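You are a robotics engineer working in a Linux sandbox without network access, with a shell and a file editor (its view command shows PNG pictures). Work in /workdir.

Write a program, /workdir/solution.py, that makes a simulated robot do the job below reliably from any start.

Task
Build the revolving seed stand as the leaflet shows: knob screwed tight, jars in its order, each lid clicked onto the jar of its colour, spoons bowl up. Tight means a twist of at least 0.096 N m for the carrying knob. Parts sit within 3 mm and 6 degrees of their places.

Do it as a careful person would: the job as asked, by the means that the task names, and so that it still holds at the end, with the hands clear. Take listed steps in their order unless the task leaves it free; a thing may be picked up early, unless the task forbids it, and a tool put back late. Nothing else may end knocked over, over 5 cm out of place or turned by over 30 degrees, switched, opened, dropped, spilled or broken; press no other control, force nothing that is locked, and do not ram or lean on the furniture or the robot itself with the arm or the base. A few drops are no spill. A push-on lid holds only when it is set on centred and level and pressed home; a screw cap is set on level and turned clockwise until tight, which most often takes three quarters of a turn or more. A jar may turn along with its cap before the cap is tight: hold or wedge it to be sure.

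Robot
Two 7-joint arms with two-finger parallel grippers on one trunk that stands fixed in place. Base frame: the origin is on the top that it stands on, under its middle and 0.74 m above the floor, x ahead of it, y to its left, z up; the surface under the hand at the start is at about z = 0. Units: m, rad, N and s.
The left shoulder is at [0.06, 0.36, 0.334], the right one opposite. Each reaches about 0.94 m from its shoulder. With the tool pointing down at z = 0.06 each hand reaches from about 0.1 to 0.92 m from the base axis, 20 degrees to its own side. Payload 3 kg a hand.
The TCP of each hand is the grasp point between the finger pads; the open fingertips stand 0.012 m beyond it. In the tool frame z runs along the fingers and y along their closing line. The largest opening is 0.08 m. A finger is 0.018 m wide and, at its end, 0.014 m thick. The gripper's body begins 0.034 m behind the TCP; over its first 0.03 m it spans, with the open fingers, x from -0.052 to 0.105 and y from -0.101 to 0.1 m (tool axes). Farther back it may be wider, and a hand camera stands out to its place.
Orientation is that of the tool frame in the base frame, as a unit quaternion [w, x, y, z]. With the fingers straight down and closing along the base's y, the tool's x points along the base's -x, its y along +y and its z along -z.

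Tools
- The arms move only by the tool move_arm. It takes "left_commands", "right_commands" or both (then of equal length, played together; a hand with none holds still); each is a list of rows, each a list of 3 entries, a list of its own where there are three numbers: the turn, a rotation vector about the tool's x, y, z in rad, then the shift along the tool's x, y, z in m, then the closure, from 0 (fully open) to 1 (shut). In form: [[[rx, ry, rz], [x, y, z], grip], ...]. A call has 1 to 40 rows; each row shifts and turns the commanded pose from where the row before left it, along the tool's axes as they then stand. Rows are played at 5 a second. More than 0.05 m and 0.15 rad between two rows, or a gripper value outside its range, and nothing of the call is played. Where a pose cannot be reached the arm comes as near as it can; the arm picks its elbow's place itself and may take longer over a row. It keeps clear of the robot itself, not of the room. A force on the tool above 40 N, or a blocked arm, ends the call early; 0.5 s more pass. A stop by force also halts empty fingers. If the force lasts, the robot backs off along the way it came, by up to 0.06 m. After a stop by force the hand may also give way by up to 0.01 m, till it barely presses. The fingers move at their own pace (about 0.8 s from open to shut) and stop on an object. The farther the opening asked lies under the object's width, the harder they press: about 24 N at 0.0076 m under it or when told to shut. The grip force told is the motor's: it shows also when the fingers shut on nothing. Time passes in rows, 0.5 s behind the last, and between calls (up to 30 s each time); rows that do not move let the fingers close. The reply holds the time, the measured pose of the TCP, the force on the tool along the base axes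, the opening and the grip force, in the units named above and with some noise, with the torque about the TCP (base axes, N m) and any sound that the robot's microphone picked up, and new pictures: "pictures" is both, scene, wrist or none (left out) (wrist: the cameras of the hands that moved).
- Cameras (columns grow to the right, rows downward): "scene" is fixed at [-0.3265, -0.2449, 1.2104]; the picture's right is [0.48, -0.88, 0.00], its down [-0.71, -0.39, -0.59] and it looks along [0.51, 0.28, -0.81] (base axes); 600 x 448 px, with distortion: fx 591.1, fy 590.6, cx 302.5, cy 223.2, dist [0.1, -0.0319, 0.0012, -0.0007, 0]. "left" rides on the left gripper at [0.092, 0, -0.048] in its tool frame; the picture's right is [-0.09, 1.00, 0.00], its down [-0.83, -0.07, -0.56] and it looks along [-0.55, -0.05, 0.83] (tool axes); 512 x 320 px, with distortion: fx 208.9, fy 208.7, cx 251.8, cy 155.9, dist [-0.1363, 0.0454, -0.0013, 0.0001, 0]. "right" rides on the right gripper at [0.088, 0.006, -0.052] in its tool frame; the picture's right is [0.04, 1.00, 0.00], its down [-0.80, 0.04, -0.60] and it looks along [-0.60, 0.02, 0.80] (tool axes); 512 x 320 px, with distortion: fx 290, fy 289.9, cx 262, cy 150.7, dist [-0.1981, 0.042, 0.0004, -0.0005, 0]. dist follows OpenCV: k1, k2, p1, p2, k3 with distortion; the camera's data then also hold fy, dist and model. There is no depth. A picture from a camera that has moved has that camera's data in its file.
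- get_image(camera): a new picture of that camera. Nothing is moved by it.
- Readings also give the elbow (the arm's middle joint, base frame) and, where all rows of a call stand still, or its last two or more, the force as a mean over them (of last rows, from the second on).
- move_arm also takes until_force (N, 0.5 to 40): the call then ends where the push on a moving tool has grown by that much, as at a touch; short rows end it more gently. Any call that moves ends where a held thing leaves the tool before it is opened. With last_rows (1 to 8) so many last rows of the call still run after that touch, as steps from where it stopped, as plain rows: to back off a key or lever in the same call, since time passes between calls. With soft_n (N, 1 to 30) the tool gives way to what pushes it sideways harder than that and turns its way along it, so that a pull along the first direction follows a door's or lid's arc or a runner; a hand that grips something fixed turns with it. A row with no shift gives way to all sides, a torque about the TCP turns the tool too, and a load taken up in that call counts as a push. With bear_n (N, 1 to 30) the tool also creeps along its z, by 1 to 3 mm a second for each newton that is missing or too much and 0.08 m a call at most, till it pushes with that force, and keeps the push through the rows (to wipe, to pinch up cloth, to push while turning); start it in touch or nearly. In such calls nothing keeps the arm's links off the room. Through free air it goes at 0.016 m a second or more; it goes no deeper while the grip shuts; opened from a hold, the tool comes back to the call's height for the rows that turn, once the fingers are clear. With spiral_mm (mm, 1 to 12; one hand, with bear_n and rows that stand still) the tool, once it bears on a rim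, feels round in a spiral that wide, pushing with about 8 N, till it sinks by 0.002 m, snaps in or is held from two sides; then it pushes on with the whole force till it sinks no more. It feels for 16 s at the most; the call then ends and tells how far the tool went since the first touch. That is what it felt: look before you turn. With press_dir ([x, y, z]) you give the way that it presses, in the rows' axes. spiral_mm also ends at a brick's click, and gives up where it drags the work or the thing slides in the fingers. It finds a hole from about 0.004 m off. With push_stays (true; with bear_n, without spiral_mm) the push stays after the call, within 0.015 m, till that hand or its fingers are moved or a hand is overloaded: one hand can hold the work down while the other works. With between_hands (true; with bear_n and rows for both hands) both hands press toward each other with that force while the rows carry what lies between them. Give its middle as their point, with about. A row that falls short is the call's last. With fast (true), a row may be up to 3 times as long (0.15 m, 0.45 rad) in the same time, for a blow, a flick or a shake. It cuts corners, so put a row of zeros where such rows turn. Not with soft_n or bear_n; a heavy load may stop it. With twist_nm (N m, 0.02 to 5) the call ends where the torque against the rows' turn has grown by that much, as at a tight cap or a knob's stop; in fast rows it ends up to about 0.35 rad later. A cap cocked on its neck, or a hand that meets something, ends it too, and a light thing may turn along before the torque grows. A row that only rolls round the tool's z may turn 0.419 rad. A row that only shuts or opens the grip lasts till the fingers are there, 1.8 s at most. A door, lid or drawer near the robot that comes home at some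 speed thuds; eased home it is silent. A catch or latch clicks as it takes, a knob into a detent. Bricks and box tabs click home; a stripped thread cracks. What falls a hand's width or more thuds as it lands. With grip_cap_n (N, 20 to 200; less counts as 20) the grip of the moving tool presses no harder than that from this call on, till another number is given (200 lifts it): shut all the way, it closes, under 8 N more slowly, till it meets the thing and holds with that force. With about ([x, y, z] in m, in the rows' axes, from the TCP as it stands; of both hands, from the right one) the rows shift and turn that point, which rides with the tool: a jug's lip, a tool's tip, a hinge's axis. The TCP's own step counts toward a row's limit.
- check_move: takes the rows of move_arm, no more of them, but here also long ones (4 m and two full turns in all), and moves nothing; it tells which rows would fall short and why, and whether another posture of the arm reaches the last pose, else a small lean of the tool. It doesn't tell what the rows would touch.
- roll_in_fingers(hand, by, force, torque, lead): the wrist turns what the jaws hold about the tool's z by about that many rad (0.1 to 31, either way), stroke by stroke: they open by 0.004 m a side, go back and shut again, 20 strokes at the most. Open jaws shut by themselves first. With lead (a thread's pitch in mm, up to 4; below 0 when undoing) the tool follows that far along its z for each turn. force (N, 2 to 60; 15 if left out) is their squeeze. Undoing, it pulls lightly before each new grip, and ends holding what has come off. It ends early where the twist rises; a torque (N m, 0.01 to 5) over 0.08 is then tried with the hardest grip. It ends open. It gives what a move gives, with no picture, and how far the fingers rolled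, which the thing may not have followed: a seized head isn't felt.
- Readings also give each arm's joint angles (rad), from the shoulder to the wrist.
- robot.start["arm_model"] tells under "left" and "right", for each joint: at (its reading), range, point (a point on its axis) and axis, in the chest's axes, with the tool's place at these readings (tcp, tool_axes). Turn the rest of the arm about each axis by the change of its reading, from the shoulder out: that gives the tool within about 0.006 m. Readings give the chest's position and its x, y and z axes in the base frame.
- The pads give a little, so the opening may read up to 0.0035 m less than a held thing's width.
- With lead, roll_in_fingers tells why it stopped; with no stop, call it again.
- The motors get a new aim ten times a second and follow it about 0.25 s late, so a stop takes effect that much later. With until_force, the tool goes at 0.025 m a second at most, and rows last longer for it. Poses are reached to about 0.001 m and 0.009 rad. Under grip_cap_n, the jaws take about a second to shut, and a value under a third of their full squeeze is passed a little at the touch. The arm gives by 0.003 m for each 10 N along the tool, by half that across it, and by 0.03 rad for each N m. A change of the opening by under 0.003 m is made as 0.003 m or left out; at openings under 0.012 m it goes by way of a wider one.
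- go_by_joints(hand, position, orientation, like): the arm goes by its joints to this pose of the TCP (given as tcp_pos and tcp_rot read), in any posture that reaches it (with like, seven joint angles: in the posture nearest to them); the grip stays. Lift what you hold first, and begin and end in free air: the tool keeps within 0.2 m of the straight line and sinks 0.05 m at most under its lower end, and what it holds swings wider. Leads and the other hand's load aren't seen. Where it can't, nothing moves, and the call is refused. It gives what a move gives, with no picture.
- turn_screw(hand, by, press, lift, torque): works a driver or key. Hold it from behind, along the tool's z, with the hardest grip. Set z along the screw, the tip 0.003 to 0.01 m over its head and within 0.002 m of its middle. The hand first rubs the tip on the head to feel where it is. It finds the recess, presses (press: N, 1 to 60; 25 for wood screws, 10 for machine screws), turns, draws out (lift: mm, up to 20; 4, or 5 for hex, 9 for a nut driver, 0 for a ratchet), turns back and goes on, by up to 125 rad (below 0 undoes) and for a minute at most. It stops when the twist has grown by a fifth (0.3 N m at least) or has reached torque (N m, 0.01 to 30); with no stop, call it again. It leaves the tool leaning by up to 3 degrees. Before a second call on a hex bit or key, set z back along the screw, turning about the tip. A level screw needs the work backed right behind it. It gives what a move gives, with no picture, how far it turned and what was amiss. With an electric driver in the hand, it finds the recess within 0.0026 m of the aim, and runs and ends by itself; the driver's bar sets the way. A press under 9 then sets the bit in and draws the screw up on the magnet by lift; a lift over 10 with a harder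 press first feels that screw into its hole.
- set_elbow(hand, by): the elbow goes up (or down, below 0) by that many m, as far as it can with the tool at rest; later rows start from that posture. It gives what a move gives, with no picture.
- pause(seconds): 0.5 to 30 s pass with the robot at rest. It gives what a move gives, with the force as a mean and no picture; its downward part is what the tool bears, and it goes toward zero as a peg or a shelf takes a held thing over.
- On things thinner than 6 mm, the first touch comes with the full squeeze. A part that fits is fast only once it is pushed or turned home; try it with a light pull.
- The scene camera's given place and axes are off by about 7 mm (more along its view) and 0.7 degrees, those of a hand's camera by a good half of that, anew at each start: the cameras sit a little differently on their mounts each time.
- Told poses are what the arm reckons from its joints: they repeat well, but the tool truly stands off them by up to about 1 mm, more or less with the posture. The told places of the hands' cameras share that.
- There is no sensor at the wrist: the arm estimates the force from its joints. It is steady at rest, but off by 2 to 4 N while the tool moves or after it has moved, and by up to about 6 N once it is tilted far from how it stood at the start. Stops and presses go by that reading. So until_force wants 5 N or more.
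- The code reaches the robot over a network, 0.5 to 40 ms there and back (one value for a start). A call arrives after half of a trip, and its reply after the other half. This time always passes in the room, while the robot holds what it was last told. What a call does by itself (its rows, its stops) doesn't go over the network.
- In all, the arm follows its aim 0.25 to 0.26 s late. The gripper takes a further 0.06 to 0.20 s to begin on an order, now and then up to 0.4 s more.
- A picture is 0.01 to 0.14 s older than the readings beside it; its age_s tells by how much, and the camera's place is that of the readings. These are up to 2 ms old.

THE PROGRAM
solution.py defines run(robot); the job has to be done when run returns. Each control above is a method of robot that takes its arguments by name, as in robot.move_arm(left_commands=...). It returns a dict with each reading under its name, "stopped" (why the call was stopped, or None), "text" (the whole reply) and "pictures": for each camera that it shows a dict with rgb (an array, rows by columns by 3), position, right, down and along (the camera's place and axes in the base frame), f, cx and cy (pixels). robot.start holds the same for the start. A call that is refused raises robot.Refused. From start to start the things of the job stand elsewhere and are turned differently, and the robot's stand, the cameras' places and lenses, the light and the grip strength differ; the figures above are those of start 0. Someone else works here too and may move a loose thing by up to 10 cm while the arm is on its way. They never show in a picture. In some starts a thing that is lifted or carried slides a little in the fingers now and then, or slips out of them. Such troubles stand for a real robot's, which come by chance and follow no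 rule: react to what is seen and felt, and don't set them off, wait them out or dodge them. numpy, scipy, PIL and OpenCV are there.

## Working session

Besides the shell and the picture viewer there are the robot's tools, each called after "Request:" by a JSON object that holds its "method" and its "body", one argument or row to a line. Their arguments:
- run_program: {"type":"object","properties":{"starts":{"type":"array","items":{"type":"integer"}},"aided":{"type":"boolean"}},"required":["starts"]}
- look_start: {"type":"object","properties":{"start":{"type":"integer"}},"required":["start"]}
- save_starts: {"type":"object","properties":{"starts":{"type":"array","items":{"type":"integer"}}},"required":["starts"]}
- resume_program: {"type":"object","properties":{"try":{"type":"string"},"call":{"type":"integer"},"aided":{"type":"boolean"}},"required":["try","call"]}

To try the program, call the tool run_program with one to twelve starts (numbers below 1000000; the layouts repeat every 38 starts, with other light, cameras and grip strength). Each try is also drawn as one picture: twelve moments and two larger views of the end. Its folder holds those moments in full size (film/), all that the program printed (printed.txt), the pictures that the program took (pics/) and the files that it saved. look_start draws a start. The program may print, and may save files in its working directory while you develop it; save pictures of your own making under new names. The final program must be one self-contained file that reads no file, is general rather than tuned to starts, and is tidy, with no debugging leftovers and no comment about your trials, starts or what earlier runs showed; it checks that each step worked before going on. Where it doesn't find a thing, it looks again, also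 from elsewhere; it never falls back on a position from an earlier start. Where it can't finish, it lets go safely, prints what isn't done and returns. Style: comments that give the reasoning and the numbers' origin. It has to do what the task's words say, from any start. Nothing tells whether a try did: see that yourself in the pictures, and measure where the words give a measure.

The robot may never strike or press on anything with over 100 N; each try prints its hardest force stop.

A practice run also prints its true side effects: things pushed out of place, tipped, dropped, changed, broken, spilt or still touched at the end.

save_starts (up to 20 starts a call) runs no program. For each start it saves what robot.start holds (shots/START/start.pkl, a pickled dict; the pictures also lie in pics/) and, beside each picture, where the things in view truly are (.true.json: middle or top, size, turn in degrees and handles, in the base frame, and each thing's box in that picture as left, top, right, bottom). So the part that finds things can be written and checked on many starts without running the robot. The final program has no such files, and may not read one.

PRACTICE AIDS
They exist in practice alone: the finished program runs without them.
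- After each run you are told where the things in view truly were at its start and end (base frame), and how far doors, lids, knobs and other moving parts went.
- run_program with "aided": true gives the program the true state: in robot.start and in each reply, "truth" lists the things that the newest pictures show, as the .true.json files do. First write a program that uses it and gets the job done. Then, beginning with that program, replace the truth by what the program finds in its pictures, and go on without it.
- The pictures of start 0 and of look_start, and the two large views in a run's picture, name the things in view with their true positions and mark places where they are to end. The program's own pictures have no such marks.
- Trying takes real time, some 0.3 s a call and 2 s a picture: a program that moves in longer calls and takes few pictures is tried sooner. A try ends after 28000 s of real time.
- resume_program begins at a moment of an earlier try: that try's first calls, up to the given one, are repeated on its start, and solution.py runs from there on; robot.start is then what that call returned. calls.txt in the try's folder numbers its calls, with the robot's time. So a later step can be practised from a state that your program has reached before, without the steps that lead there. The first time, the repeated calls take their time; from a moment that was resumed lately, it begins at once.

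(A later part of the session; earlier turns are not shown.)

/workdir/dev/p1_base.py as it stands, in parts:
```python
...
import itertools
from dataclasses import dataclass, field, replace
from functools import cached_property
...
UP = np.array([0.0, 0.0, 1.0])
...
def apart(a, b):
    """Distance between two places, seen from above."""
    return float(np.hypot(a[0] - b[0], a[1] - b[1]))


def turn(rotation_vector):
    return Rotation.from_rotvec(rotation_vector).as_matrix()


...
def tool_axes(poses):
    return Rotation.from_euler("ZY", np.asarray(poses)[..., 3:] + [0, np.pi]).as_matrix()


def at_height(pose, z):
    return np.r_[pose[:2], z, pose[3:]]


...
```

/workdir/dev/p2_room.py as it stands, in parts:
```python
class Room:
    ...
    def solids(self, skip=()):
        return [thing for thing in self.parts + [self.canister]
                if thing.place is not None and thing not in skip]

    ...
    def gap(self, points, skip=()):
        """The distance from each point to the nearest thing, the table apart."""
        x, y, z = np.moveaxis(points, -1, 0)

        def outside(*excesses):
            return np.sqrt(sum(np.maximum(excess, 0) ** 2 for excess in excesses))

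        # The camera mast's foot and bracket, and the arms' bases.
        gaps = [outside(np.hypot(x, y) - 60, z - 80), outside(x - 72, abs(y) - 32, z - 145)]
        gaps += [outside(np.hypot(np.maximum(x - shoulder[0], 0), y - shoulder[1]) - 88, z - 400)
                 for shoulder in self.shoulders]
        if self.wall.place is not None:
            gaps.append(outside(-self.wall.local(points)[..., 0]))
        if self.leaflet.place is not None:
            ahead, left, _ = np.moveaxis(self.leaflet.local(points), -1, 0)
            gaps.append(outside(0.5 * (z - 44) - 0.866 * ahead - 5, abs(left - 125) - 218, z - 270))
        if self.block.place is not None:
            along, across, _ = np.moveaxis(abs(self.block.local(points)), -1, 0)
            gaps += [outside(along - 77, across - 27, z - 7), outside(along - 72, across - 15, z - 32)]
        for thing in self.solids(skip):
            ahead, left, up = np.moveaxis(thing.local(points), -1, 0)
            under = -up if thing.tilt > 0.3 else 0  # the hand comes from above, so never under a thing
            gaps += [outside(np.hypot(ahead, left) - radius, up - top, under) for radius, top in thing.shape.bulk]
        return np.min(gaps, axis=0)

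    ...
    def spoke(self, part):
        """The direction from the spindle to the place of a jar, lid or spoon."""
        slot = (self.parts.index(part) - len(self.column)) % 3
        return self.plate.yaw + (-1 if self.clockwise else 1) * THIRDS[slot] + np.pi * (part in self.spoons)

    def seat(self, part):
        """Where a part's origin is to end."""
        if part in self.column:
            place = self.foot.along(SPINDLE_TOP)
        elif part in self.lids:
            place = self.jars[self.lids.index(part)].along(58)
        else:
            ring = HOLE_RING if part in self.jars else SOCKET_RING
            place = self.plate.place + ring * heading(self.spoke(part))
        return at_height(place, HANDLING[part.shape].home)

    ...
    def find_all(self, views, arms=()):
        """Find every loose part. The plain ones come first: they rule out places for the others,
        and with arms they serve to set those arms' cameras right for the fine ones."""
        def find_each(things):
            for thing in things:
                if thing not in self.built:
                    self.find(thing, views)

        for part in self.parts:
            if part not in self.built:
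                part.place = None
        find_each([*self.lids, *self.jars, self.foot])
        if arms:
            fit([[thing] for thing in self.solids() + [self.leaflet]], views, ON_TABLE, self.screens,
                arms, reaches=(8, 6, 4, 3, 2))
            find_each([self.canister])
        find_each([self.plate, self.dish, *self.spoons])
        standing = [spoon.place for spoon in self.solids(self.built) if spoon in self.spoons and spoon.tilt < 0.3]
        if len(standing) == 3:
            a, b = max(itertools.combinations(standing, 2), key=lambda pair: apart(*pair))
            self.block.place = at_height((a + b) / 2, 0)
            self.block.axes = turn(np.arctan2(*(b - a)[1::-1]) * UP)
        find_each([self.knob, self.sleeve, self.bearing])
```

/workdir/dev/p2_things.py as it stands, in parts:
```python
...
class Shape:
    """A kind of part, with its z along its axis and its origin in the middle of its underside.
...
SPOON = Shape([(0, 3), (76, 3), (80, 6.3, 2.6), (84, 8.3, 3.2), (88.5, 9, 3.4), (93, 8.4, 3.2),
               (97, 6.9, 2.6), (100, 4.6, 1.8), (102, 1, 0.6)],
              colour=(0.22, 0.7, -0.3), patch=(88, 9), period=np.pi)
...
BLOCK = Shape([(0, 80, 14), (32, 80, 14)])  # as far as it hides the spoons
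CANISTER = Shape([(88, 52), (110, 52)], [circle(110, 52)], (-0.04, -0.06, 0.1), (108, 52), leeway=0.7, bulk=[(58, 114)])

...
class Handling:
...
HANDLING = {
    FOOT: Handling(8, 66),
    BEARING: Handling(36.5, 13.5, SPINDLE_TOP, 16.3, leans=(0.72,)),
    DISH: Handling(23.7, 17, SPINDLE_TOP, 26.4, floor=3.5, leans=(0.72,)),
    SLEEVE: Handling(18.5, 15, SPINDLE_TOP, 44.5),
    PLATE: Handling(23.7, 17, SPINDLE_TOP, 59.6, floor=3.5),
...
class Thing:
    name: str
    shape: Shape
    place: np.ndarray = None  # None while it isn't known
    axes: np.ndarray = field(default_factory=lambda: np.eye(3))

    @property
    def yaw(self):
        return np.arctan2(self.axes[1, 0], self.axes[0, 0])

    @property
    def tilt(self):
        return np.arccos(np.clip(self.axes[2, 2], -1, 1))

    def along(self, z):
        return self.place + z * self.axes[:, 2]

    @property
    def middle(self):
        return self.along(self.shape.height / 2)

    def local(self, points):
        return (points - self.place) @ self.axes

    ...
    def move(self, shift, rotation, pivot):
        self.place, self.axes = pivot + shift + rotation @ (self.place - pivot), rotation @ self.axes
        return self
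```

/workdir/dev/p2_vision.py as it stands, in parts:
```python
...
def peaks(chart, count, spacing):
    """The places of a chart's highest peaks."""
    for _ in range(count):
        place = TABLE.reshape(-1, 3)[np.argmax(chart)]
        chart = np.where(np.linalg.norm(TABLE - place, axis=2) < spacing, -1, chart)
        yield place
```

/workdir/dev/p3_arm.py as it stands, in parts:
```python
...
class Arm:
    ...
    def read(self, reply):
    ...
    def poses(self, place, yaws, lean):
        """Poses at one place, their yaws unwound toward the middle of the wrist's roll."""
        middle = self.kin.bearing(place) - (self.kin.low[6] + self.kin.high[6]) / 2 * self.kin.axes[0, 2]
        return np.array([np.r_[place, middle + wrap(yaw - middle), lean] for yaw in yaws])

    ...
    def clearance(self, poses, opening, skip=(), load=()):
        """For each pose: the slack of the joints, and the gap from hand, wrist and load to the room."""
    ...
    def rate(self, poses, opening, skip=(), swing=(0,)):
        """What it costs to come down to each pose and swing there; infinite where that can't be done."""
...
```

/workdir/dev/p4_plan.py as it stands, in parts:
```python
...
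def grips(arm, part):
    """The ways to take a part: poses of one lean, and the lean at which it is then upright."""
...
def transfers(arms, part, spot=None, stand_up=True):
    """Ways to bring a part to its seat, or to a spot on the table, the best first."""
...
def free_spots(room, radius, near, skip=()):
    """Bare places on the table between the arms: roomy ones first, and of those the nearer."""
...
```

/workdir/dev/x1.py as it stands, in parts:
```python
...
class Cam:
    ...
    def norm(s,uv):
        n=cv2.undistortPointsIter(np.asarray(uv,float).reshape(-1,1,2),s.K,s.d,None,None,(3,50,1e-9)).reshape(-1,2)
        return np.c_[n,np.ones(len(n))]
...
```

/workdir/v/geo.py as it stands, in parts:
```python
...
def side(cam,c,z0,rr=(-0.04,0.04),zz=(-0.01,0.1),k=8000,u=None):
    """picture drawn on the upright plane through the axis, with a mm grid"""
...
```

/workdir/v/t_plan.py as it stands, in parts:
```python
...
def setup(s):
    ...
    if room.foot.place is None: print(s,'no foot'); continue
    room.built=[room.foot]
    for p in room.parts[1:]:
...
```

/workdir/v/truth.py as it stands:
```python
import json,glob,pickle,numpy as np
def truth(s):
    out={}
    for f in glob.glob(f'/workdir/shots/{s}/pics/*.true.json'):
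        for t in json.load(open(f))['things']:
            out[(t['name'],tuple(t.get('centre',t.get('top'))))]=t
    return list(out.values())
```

```bash
cd /workdir && cat > v/t.py <<'E'
__name__='x'; exec(open('/workdir/v/t_plan.py').read())
for s in (15,7,2):
    room,arms=setup(s); k=room.knob; c=k.middle; print(s,c,room.leaflet.place)
    for yaw in np.arange(0,6.2,.785):
        k.axes=turn(yaw*UP)@turn([0,1.5,0]); k.place=at_height(c-29*k.axes[:,2],11.9)
        print(f'{yaw:.1f}',' || '.join(' '.join('%2.0f/%2.0f'%(sl[0]*10,g[0]) for sl,g in (a.clearance(p,51,[k]) for p,l in grips(a,k))) for a in arms))
    sp=free_spots(room,15,c,[k]); print(len(sp),sp[:3])
    print([[a.rate(a.poses(at_height(x,48),ANY_YAW,l),51,[k]).min().round(1).item() for a in arms for l in(-.68,-.8,1.06,1.2)] for x in sp[:3]])
E
python3 v/t.py
```

```text
15 [473.89 166.1   13.91] None
0.0 10/ 9 10/17  8/36  6/33  7/11  7/27  6/33  3/26 -3/-3 || -10/ 9  5/17  7/36  9/33  7/11  8/27  9/33  9/26  9/15
0.8  9/ 9  9/17  7/34  6/33  7/11  7/27  6/40  6/32  7/12 || -10/ 9 -10/17  6/34  8/33  5/11  6/27  6/40  7/23  2/12
1.6  6/ 9  6/17  6/34  1/33  6/11  6/26  5/46  7/32  8/12 || -10/ 9 -10/17  7/34  9/33  0/11  0/26 -1/46 -8/32 -17/12
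2.4 -5/ 5 -4/10  2/34  1/33  1/ 1  3/17  5/33  7/26 10/15 ||  7/ 5  7/10  8/34  9/33 -1/ 1 -0/17  4/33  9/26  8/15
3.1  4/ 9 -3/-8  2/11  5/18  1/10  3/12  5/18  7/22 10/17 ||  9/ 9  9/12  9/11  9/18  3/10  6/12  9/18  8/22  6/17
3.9  7/-5  6/ 0  6/24  5/33 -4/-6 -2/10  5/18  7/29  8/17 || -1/-5  1/ 0  6/24  6/33 -10/-6  7/10  9/18  8/29 -10/17
4.7 10/-5  9/ 0  7/24  6/33 -6/-6 -5/10  0/17  6/28  7/17 || -19/-5 -18/ 0 -9/24 -2/33  9/-6  9/10  9/17  8/28  5/17
5.5  9/ 9 10/11  8/11  6/19  3/10  3/12  2/19  3/22 -3/17 ||  8/ 9  8/11  9/11  4/19  9/10  9/12  9/19  9/22  8/17
12 [array([564.,   0.,   0.]), array([543., -42.,   0.]), array([495., -84.,   0.])]
[[1.6, inf, 1.2, 1.5, 1.6, inf, 1.2, 1.5], [1.6, inf, 1.3, 1.6, 1.4, inf, 1.0, 1.3], [1.6, inf, 1.2, 1.5, 1.3, inf, 0.7, 1.1]]
7 [468.13 136.07  13.91] [576.8  -75.92   0.  ]
0.0  9/-19 10/ 8  9/17  6/16  7/-12  8/-2  6/16  2/16  5/16 ||  5/-19  6/ 8  8/17  9/16  8/-12  8/-2  9/16 10/16 10/16
0.8  9/-1  9/ 7  7/22  6/21  8/ 1  7/17  6/21  7/18  7/16 || -10/-1 -10/ 7  7/22  9/21  6/ 1  6/17  6/21  6/18  1/-36
1.6  6/-1  6/ 7  6/28  0/28  6/ 1  6/13  5/28  7/24  9/17 || -10/-1  5/ 7  8/28  9/28  0/ 1  0/13 -2/28 -9/24 -18/17
2.4 -5/ 9 -4/11  2/15  2/14  1/11  3/15  5/14  7/12 10/12 ||  8/ 9  8/11  9/15 10/14 -2/11 -0/15  4/14  9/12  9/12
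3.1  5/ 9  5/17  3/26  5/28  1/11  3/15  5/28  7/25 10/17 || 10/ 9 10/17  9/26 10/28  2/11  5/15 10/28  9/25  7/17
3.9  7/ 7  7/17  6/23  6/27 -4/-6 -2/10  6/27  7/25  8/11 || -2/-14  0/-17  6/23  6/27  4/-6  6/10 10/27  9/25  5/11
4.7 10/-3 10/ 5  8/29  6/40 -6/ 8 -5/19 -0/40  7/34  7/10 || -20/-3 -18/ 5 -10/29 -2/40  9/ 8  9/19 10/40  9/34  7/10
5.5  9/ 2 10/14  9/31  6/34  4/-1  4/ 9  2/34  3/30 -3/17 ||  9/ 2  9/14  9/31  4/34  9/-1 10/ 9 10/34  9/30  8/17
12 [array([432., 129.,   0.]), array([387., 165.,   0.]), array([ 363., -108.,    0.])]
[[1.3, inf, 0.7, 1.1, 1.6, inf, 1.5, 1.9], [1.5, inf, 0.7, 1.0, 1.7, inf, 1.2, 1.5], [inf, inf, 1.5, 1.7, inf, inf, 1.2, 1.3]]
2 [150.15  44.01  13.91] [ 456.87 -115.38    0.  ]
0.0  5/-8  5/-8  3/-8  2/-14  4/-10  3/-8  2/-8  3/-8  3/-40 ||  7/-8  7/-8  6/-8  4/-14  6/-10  5/-8  4/-8  5/-8  6/-40
0.8  3/ 9  3/17  3/13  0/-5  3/ 2  3/14  1/21  3/-0  5/-30 || 10/ 9  9/17  7/13  5/-5  7/ 2  6/14  5/21  2/-28  5/-30
1.6 -9/-50 -7/-40 -1/ 4  1/-2 -3/-9 -0/12  1/ 4  3/-19  6/-26 || 10/ 9 10/12  7/16  5/-2  4/10  4/14  3/ 4  2/-19 -4/-26
2.4  2/-26  2/-26 -1/-26  1/-17 -2/-26  0/-26  1/-17  3/-8  5/-6 ||  9/-26  8/-26  6/-26  4/-17 -7/-26 -6/-26 -1/-17  5/-8  5/-6
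3.1  4/-40  3/-40  3/-33  1/-2 -8/-38 -7/-28  1/-14  3/-14  4/-20 ||  6/-40  6/-40  5/-33  4/-2 -6/-38 -4/-28  4/-14  5/-14  6/-20
3.9  6/-41  5/-47  4/-21  2/-8 -8/-31 -8/-21 -0/-14  4/-12  3/13 ||  4/-41  4/-47  2/-21  4/-8  0/-31  2/-21  4/-14  6/-12  8/13
4.7  8/-26  7/-26  4/-26  2/-26  4/-26  4/-26  2/-26 -0/-8 -7/-6 || -7/-26 -5/-26  1/-26  3/-26 -1/-26  2/-26  4/-26  6/-8  8/ 1
5.5  7/-26  6/-20  4/-3  2/ 6  5/-8  4/-0  2/ 6  0/-8 -5/-23 ||  5/-26  5/-20  5/-3 -0/ 6  5/-8  5/-0  4/ 6  5/-8  7/-23
12 [array([183.,  51.,   0.]), array([297., -51.,   0.]), array([468., 105.,   0.])]
[[1.9, inf, 1.7, 1.8, 1.6, inf, 0.9, 1.1], [inf, inf, 3.1, inf, inf, inf, inf, inf], [1.3, inf, 1.1, 1.4, 1.9, inf, 1.4, 1.7]]
```

```bash
cd /workdir && cat > v/t.py <<'E'
__name__='x'; exec(open('/workdir/v/t_plan.py').read())
room,arms=setup(15); k=room.knob; print(k.tilt,k.place)
sp=free_spots(room,15,k.place,[k]); print(sp[:2]); print(transfers(arms,k,sp[0])[:1])
E
python3 v/t.py
```

```text
1.5009831567151235 [486.66 192.01  11.9 ]
[array([564.,   0.,   0.]), array([474., 183.,   0.])]
[]
```

```bash
cd /workdir && cat > dev/p4_plan.py <<'E'


# ---------------------------------------------------------------------------------------------
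# Choosing grips and places
# ---------------------------------------------------------------------------------------------

ANY_YAW = np.arange(24) * np.pi / 12
SWING = 0.28  # a tight ring is worked down by turning it this far to either side
STROKE = 2.1  # the knob is turned so far with each grip
WIDE, NARROW = 18, 9  # how far the fingers open beyond a part's width: on the table, and on the stand


@dataclass
class Transfer:
    cost: float
    part: Thing
    arm: Arm
    pick: np.ndarray
    drop: np.ndarray
    to_seat: bool


@contextmanager
def supposed(thing, **changes):
    """Plan as if a thing were otherwise."""
    real = vars(thing).copy()
    vars(thing).update(changes)
    yield
    vars(thing).update(real)


def grip_height(part, lean):
    """The TCP over a part's origin; the fingertips' lowest corner stays 1.5 mm clear."""
    return max(part.handling.grip, part.handling.floor + 1.5 + 12 * np.cos(lean) + 9 * abs(np.sin(lean)))


class Planner:
    def __init__(self, room, arms):
        self.room, self.arms = room, arms

    def grips(self, part, skip=()):
        """The best way for each arm and lean to take a part: (cost, arm, pose, the lean that has it upright)."""
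        if part.lying:
            # The pads close across it, so that leaning the hand the other way stands it up. Past these
            # leans the gripper's box or its camera would meet the table.
            yaw, place = np.arctan2(part.axes[1, 2], part.axes[0, 2]), at_height(part.along(47), 15.8)
            ways = [(place, [yaw], lean, lean - part.tilt) for lean in (0.82, 0.74, 0.36, 0, -0.36)]
            ways += [(place, [yaw + np.pi], lean, lean + part.tilt) for lean in (-0.44, -0.3, 0, 0.36, 0.72)]
        else:
            # A spoon's bowl has to go between the fingers flat.
            flat = part.yaw + np.add.outer([0, np.pi], [0, -0.25, 0.25]).ravel()
            ways = [(part.along(grip_height(part, lean)), flat if part.shape is SPOON else ANY_YAW, lean, lean)
                    for lean in Handling.leans]
        for arm, (place, yaws, lean, upright) in itertools.product(self.arms, ways):
            poses = arm.poses(place, yaws, lean)
            costs = arm.rate(poses, part.handling.width + WIDE, [part, *skip])
            if np.isfinite(costs.min()):
                yield costs.min() + 0.5 * (not arm.calibrated), arm, poses[costs.argmin()], upright

    def seating(self, arm, part, lean, skip=()):
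        """The best pose that holds a part in its seat, and its cost."""
        room = self.room
        if part in room.column:
            yaws, skip = ANY_YAW, [*room.column, *skip]
            swing = np.linspace(0, -STROKE, 7) if part is room.knob else (-SWING, 0, SWING)
        else:  # the fingers have room only if they close across the spoke
            yaws, swing = room.spoke(part) + np.add.outer([0, np.pi], [0, -0.15, 0.15]).ravel(), (0,)
            skip = [part, room.plate, *room.jars, *skip]
        poses = arm.poses(room.seat(part) + grip_height(part, lean) * UP, yaws, lean)
        costs = arm.rate(poses, part.handling.width + NARROW, skip, swing)
        return costs.min(), poses[costs.argmin()]

    def to_seat(self, part):
        """The ways to take a part straight to its seat, the best first. An upright hand is preferred."""
        found = []
        for cost, arm, pick, lean in self.grips(part):
            if lean in part.handling.leans:
                leaving, drop = self.seating(arm, part, lean)
                found.append(Transfer(cost + leaving + 5 * abs(lean) + (lean < 0), part, arm, pick, drop, True))
        return sorted((way for way in found if np.isfinite(way.cost)), key=lambda way: way.cost)

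    def to_spot(self, part, grips, spot, stand_up):
        found = []
        for cost, arm, pick, upright in grips:
            z, lean = (part.handling.grip, upright) if stand_up else pick[[2, 4]]
            drops = arm.poses(at_height(spot, z), ANY_YAW, lean)
            found += [Transfer(cost + leaving + 2 * abs(lean), part, arm, pick, drop, False)
                      for drop, leaving in zip(drops, arm.rate(drops, part.handling.width + WIDE, [part]))
                      if np.isfinite(leaving) and abs(lean) < 1.25]
        return sorted(found, key=lambda way: way.cost)

    def free_spots(self, part):
        """Bare places on the table between the arms: roomy ones first, and of those the nearer."""
        room, radius = self.room, 45 if part.lying else part.shape.radius
        gap = room.gap(TABLE + 3 * UP, [part]) - radius
        reach = np.array([np.linalg.norm((TABLE - shoulder)[..., :2], axis=2) for shoulder in room.shoulders])
        way = np.linalg.norm(TABLE - part.place, axis=2)
        usable = (gap > 12) & (TABLE[..., 0] > 180) & (abs(TABLE[..., 1]) < 400) & (reach.min(0) > 320) & (way > 25)
        if part is not room.foot:
            gap = np.minimum(gap, np.linalg.norm(TABLE - room.foot.place, axis=2) - 125 - radius)
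        chart = usable * (gap > 0) * (300 + gap.clip(0, 80) - 0.08 * way - 0.3 * (reach.max(0) - 600).clip(0))
        return [spot for spot in peaks(chart, 14, 40) if chart[(TABLE == spot).all(2)][0] > 0]

    def site_is_good(self):
        """Whether the whole stand can be built where the foot is, however the plate ends up turned."""
        room, loose = self.room, self.room.parts[1:]

        def served(part):
            return any(np.isfinite(self.seating(arm, part, part.handling.leans[0], loose)[0]) for arm in self.arms)

        good = room.gap(room.foot.place + 30 * UP, room.parts) > 85 and all(map(served, room.column[1:]))
        for yaw in ANY_YAW[::2]:
            with supposed(room.plate, place=room.foot.place, axes=turn(yaw * UP)):
                good = good and any(np.isfinite(self.seating(arm, room.spoons[0], lean, loose)[0])
                                    for arm in self.arms for lean in (0,))
        return good

    def can_go_on(self, part, next_up):
        if part is self.room.foot:
            return self.site_is_good()
        if part.lying:
            return any(abs(upright) < 1.25 for *_, upright in self.grips(part))
        return any(self.to_seat(part) if next_up else self.grips(part))

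    def relays(self, part, next_up=False):
        """The ways to put a part on a free spot from which it can go on: upright, or else better turned."""
        grips = list(self.grips(part))
        spots = self.free_spots(part) if grips else []
        for stand_up, spot in itertools.product((True, False) if part.lying else (False,), spots):
            for way in self.to_spot(part, grips, spot, stand_up)[:8 if part.lying and not stand_up else 2]:
                rotation = tool_axes(way.drop) @ tool_axes(way.pick).T
                then = replace(part).move(way.drop[:3] - way.pick[:3], rotation, way.pick[:3])
                with supposed(part, place=then.place, axes=then.axes):
                    good = self.can_go_on(part, next_up)
                if good:
                    yield way

    def is_in_the_way(self, part):
        """Whether the finished stand would stand on a part, or leave no room to take it."""
        room = self.room
        with supposed(room.foot, shape=FINISHED):
            return apart(part.middle, room.foot.place) < 105 or not any(self.grips(part, room.parts[1:]))

    def ways(self, part, next_up=True):
        """Straight to its seat if that can be done; else by a free spot; else a neighbour goes first."""
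        def own_ways():
            return itertools.chain(self.to_seat(part) if next_up else (), self.relays(part, next_up))

        yield from own_ways()
        neighbours = self.room.solids([part, self.room.canister, *self.room.spoons, *self.room.built])
        for other in sorted(neighbours, key=lambda other: apart(other.place, part.place))[:4]:
            with supposed(other, place=None):
                helps = any(own_ways())
            if helps:
                yield from self.relays(other)
E
python3 - <<'E'
s=open('dev/p2_things.py').read()
s=s.replace("CANISTER =","FINISHED = Shape([(0, 76), (140, 76)], bulk=[(76, 97), (16, 140)])  # the room that the stand will take\nCANISTER =")
s=s.replace('''    @property
    def middle''','''    @property
    def lying(self):
        return self.tilt > 0.5

    @property
    def handling(self):
        return HANDLING[self.shape]

    @property
    def middle''')
open('dev/p2_things.py','w').write(s)
s=open('dev/p2_room.py').read()
s=s.replace("HANDLING[part.shape]","part.handling").replace("thing.tilt > 0.3","thing.lying").replace("spoon.tilt < 0.3","not spoon.lying")
open('dev/p2_room.py','w').write(s)
s=open('dev/p1_base.py').read()
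s=s.replace("from dataclasses","from contextlib import contextmanager\nfrom dataclasses")
open('dev/p1_base.py','w').write(s)
s=open('v/t_plan.py').read()
s=s[:s.index("    room.built=[room.foot]")]+'''    room.built=[room.foot]; P=Planner(room,arms)
    def do(w):
        w.part.move(w.drop[:3]-w.pick[:3],tool_axes(w.drop)@tool_axes(w.pick).T,w.pick[:3]); w.arm.calibrated=True
        o.append(f'{w.arm.side[0]}{round(w.pick[4]/.36)}' if w.to_seat else f'({w.part.name[-4:].strip()}{"~" if w.part.lying else ""} {w.arm.side[0]}{w.pick[4]:.1f})')
    for _ in range(3):
        if not P.site_is_good():
            w=next(P.ways(room.foot,False),None); do(w) if w else o.append('FOOT!')
    for p in room.parts[5:]:
        for _ in range(3):
            if p.place is not None and P.is_in_the_way(p):
                w=next(P.ways(p,False),None)
                if w is None: o.append('STUCK:'+p.name); break
                do(w)
    o.append('|')
    for p in room.parts[1:]:
        for _ in range(5):
            w=p.place is not None and next(P.ways(p),None)
            if not w: o.append('?' if p.place is None else p.name.upper()); p.place=room.seat(p); p.axes=np.eye(3); break
            do(w)
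            if w.to_seat: break
        room.built.append(p)
    print(s,' '.join(o),round(time.time()-t0),'' if room.leaflet.place is not None else 'noleaf')
'''
open('v/t_plan.py','w').write(s)
E
export OMP_NUM_THREADS=1 OPENBLAS_NUM_THREADS=1; python3 v/t_plan.py 0 > /tmp/o1 & python3 v/t_plan.py 1 >/tmp/o2; wait; sort -n /tmp/o1 /tmp/o2
```

```text
0 (jar l0.0) | l2 l2 l0 l1 (knob~ l0.0) (knob l0.8) l0 r0 l0 r0 r0 l0 r0 r0 l0 r0 5 noleaf
1 | l2 l2 l0 r0 (knob~ l0.4) (knob l-0.3) l0 r0 l0 r0 l0 r1 r0 r0 r0 r0 4 noleaf
2 | l2 l2 r0 l0 (knob~ r0.4) (knob r-0.3) l0 l0 r1 l0 l0 r1 r0 r0 r0 r0 4 
3 STUCK:knob STUCK:green lid | r2 l2 r0 l1 KNOB r0 r0 l2 GREEN LID ? l0 l0 r0 r0 3 
4 STUCK:knob | r2 l2 l1 r0 KNOB (jar l-0.4) r1 ? r0 r1 r1 r1 r0 r0 r0 4 
5 (knob~ r0.4) | l2 l2 r0 l2 (knob l0.8) l0 l0 r0 l0 r0 r1 l0 r0 r0 r0 4 
6 | r2 l2 r0 r0 (knob l0.7) l0 l1 l0 r0 r0 l2 l0 r0 r0 r0 3 noleaf
7 | r2 l2 r0 l2 (knob~ l0.0) (knob l0.8) l0 r0 l0 l0 l0 l0 l0 r0 r0 r0 5 
8 (knob~ l0.4) | l2 l2 r0 r0 (knob~ l0.0) (knob~ l0.0) (knob~ l0.0) (knob~ l0.0) (knob~ l0.0) ? l0 l0 l0 r0 ? r0 r0 r0 13 
9 STUCK:knob (lid l0.4) (lid l0.0) | (ring l-0.4) l2 l2 l0 l0 KNOB l0 r1 l0 l0 l0 l0 r0 r0 r0 4 
10 | r2 r2 r-1 l0 (knob~ l0.4) (knob l0.7) l0 l0 l0 l0 r0 l0 l0 r0 r0 r0 3 noleaf
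11 STUCK:knob (lid r-0.4) | r2 l2 r0 l1 KNOB l1 r0 r2 ? r1 r0 r0 r0 r0 3 
12 | r2 r2 l0 l0 (knob l-0.3) l0 l1 l0 l0 r0 r2 l0 r0 r0 r0 3 noleaf
13 (foot r0.0) | r2 r2 r1 r0 (knob r0.8) r0 l1 r0 r0 l0 r0 r2 r0 r0 r0 3 
14 | r2 l2 r0 r0 (knob r0.8) l0 r0 r0 ? ? r1 l0 r0 r0 r0 2 
15 (knob l0.8) | l2 l2 l0 l0 l0 l0 r0 l0 l0 r-1 l0 l0 r0 l0 3 noleaf
16 | l2 l2 r0 r0 (knob~ l0.4) (knob l-0.3) l0 r0 r0 r1 r0 r0 l0 r0 r0 r0 4 
17 | r2 l2 l0 r0 (knob l0.8) l0 r0 l0 r0 l0 r0 r0 r0 r0 r0 3 noleaf
18 | r2 r2 l0 l0 (knob r0.8) l0 l0 l-1 l0 l0 (lid r0.0) l0 r1 l0 l0 l-1 3 
19 (lid l0.0) | l2 l2 r1 l1 (knob l-0.3) l0 l0 l0 r0 r0 r0 r0 r0 r0 r0 3 
20 | l2 l2 ? r0 ? r1 l0 l0 l0 r0 ? r0 r0 r0 2 
21 | l2 l2 l0 l0 (knob l0.8) r0 r0 r0 r2 l0 r0 l0 l0 r0 r0 3 noleaf
22 (foot r0.0) | r2 r2 SLEEVE l0 (knob~ l-0.4) (knob l0.8) l0 l0 l0 r0 l0 l0 r0 l0 r0 r0 4 noleaf
23 | l2 l2 ? l0 (knob r-0.3) l0 l0 l0 l0 l0 l0 r0 SPOON 1 l0 r0 2 
24 | l2 l2 r0 l0 (knob~ r0.4) (knob l0.7) l0 r0 l1 r0 l0 l1 l0 l0 l0 l0 3 
25 | r2 l2 r0 r0 (knob~ l0.4) (knob l0.8) l0 r1 l0 l0 l0 r-1 l0 r0 r0 r0 4 noleaf
26 (lid l-0.4) | r2 l2 r0 l1 (knob~ r0.4) (knob l-0.3) r0 r0 l0 r1 l0 l0 r0 r0 r0 r0 4 
27 | ? r2 r0 l1 (knob l0.7) r0 r1 ? l0 l1 r1 r0 r0 r0 r0 2 
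28 (knob~ l0.0) | (ring l0.0) r2 l2 r0 l0 (knob l0.8) l0 l0 l0 r1 r0 l0 l1 l0 l0 l0 5 
29 | r2 l2 l-1 l0 (knob~ l0.4) (knob~ l0.0) (knob l0.8) l0 r1 l0 r0 r0 r0 r0 r0 r0 r0 5 
30 | r2 l2 r-1 l0 (knob l0.8) l0 l0 r1 r0 r-1 r0 l0 l0 r0 r0 3 noleaf
31 | l2 l2 ? r0 (knob r0.8) l0 l0 l0 l0 r1 l-1 r1 r0 r0 r0 2 noleaf
32 STUCK:yellow lid | l2 l2 r0 l0 (knob r0.8) l0 r0 r0 l0 l0 r0 YELLOW LID l0 l0 l0 3 
33 | l2 l2 r0 r0 (knob~ l0.4) (knob l0.8) l0 l0 r0 ? r-1 r0 ? l0 r0 r0 3 
34 (knob~ r0.0) | r2 r2 l0 l0 (knob l0.8) r0 l0 l0 r1 r0 r0 ? l0 l0 l0 4 
35 STUCK:pink lid | r2 l2 r0 l0 (knob r-0.3) r0 l0 r0 l2 l0 PINK LID r0 r0 r0 r0 3 noleaf
36 | l2 l2 l0 l1 (knob~ l0.0) (knob l-0.3) l0 l0 ? r0 r-1 r0 l0 r0 r0 r0 3 
37 (foot l0.0) | l2 l2 r1 l0 (knob l0.8) l0 r0 l0 l2 r0 l2 l1 l0 l0 l0 3 
```

```bash
cd /workdir && cat > v/t.py <<'E'
__name__='x'; exec(open('/workdir/v/t_plan.py').read())
for s,n in ((3,'green lid'),(32,'yellow lid'),(35,'pink lid'),(22,'sleeve'),(23,'spoon 1'),(3,'knob'),(4,'knob'),(9,'knob'),(11,'knob')):
    room,arms=setup(s); p=[t for t in room.parts if t.name==n][0]; print(s,n,p.middle,room.leaflet.local(p.middle) if room.leaflet.place is not None else '',[(t.name,round(apart(t.middle,p.middle))) for t in room.solids([p]) if apart(t.middle,p.middle)<135])
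    for a in arms:
        o=[]
        for l in (-.36,0,.36,.72):
            Q=a.poses(at_height(p.middle,15.8) if p.lying else p.along(grip_height(p,l)),np.arange(48)*np.pi/24,l); sl,g=a.clearance(Q,p.handling.width+18,[p]); k=np.argmax(np.where(sl>0,g,-99)); o.append(f'l{l} n{(sl>0).sum()} yaw{Q[k,3]:.1f} sl{sl[k]:.2f} g{g[k]:.0f} (any {g.max():.0f})')
        print('   ',a.side[0],' | '.join(o))
E
python3 v/t.py
```

```text
3 green lid [ 67. 235.   6.] [-467.66  201.84    6.  ] []
    l l-0.36 n0 yaw0.0 sl-1.47 g-26 (any -8) | l0 n0 yaw0.0 sl-0.29 g-70 (any -70) | l0.36 n0 yaw0.0 sl-0.08 g-26 (any -14) | l0.72 n14 yaw-0.7 sl0.00 g-12 (any -8)
    r l-0.36 n36 yaw2.2 sl0.81 g2 (any 4) | l0 n43 yaw1.3 sl1.03 g-15 (any -15) | l0.36 n41 yaw4.2 sl0.74 g-14 (any -14) | l0.72 n39 yaw-0.5 sl1.03 g-8 (any -8)
32 yellow lid [-47. -82.   6.] [-450.77 -209.58    6.  ] [('bearing', 114)]
    l l-0.36 n34 yaw-5.1 sl0.43 g1 (any 1) | l0 n44 yaw-5.0 sl0.48 g-5 (any -5) | l0.36 n47 yaw-2.2 sl0.77 g-14 (any -14) | l0.72 n39 yaw-2.2 sl0.97 g-3 (any -3)
    r l-0.36 n25 yaw2.6 sl0.29 g-26 (any 1) | l0 n44 yaw1.3 sl0.08 g-5 (any -5) | l0.36 n38 yaw4.1 sl0.27 g-14 (any -14) | l0.72 n38 yaw4.1 sl0.22 g-3 (any -3)
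35 pink lid [  39. -236.    6.]  [('yellow jar', 95)]
    l l-0.36 n37 yaw-1.2 sl0.63 g-6 (any -3) | l0 n44 yaw-2.0 sl1.04 g-16 (any -16) | l0.36 n40 yaw-4.2 sl0.76 g-17 (any -15) | l0.72 n39 yaw-4.3 sl0.62 g-14 (any -14)
    r l-0.36 n0 yaw0.0 sl-1.49 g-26 (any -14) | l0 n0 yaw0.0 sl-0.29 g-70 (any -70) | l0.36 n0 yaw0.0 sl-0.08 g-26 (any -15) | l0.72 n14 yaw1.4 sl0.03 g-14 (any -14)
22 sleeve [103.    1.    7.5]  [('pink jar', 85)]
    l l-0.36 n31 yaw-2.4 sl0.41 g-4 (any -4) | l0 n43 yaw-3.8 sl0.26 g-21 (any -21) | l0.36 n42 yaw-5.2 sl0.09 g-10 (any -10) | l0.72 n38 yaw0.0 sl0.50 g-14 (any -11)
    r l-0.36 n31 yaw3.9 sl0.46 g-4 (any -4) | l0 n43 yaw2.5 sl0.26 g-21 (any -21) | l0.36 n42 yaw1.0 sl0.47 g-10 (any -10) | l0.72 n38 yaw1.2 sl0.74 g-11 (any -11)
23 spoon 1 [458. -20.  59.] [-64.05 -59.27  59.  ] [('spoon 2', 46), ('spoon 3', 100)]
    l l-0.36 n40 yaw-1.2 sl0.70 g14 (any 14) | l0 n44 yaw-2.5 sl0.82 g11 (any 11) | l0.36 n42 yaw0.5 sl0.94 g10 (any 14) | l0.72 n40 yaw-3.5 sl0.55 g5 (any 16)
    r l-0.36 n38 yaw-0.7 sl0.00 g7 (any 14) | l0 n44 yaw3.8 sl0.56 g11 (any 11) | l0.36 n41 yaw2.0 sl0.85 g14 (any 14) | l0.72 n39 yaw1.8 sl1.07 g16 (any 16)
3 knob [472.95 136.86  13.91] [-82.06  41.4   13.91] [('sleeve', 119), ('spoon 1', 107)]
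    l l-0.36 n34 yaw-0.0 sl0.27 g6 (any 6) | l0 n44 yaw-0.3 sl0.59 g20 (any 20) | l0.36 n47 yaw-3.5 sl0.22 g21 (any 21) | l0.72 n39 yaw-3.0 sl0.63 g16 (any 16)
    r l-0.36 n42 yaw0.0 sl0.46 g6 (any 6) | l0 n44 yaw-0.3 sl0.94 g20 (any 20) | l0.36 n43 yaw2.7 sl0.95 g21 (any 21) | l0.72 n41 yaw3.0 sl0.95 g16 (any 16)
4 knob [388.12  66.08  13.91] [-127.36   44.57   13.91] [('foot', 125), ('pink lid', 96), ('spoon 1', 81), ('spoon 2', 128)]
    l l-0.36 n35 yaw-1.3 sl0.23 g20 (any 20) | l0 n44 yaw-1.6 sl0.49 g21 (any 21) | l0.36 n47 yaw1.0 sl0.58 g16 (any 16) | l0.72 n39 yaw0.8 sl0.71 g11 (any 11)
    r l-0.36 n36 yaw4.2 sl0.43 g16 (any 20) | l0 n43 yaw2.9 sl0.82 g18 (any 21) | l0.36 n44 yaw1.0 sl1.05 g16 (any 16) | l0.72 n39 yaw2.0 sl0.97 g11 (any 11)
9 knob [ 327.86 -220.06   13.91] [-210.38  -29.99   13.91] [('foot', 106), ('yellow jar', 111), ('pink lid', 130), ('spoon 1', 120)]
    l l-0.36 n42 yaw-4.3 sl0.48 g14 (any 14) | l0 n44 yaw-2.5 sl0.96 g14 (any 14) | l0.36 n43 yaw-1.0 sl0.80 g14 (any 14) | l0.72 n45 yaw-1.2 sl0.36 g10 (any 10)
    r l-0.36 n25 yaw2.0 sl0.26 g14 (any 14) | l0 n44 yaw0.7 sl0.09 g14 (any 14) | l0.36 n37 yaw-1.0 sl0.26 g14 (any 14) | l0.72 n38 yaw-1.2 sl0.31 g10 (any 10)
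11 knob [441.   108.15  13.91] [-81.79  81.32  13.91] [('spoon 1', 93)]
    l l-0.36 n35 yaw-0.9 sl0.21 g3 (any 9) | l0 n44 yaw0.3 sl0.54 g26 (any 26) | l0.36 n47 yaw-2.9 sl0.63 g9 (any 9) | l0.72 n38 yaw1.7 sl0.60 g-8 (any 5)
    r l-0.36 n37 yaw0.3 sl0.50 g9 (any 9) | l0 n44 yaw0.3 sl1.04 g26 (any 26) | l0.36 n40 yaw3.4 sl0.80 g9 (any 9) | l0.72 n39 yaw2.1 sl0.86 g5 (any 5)
```

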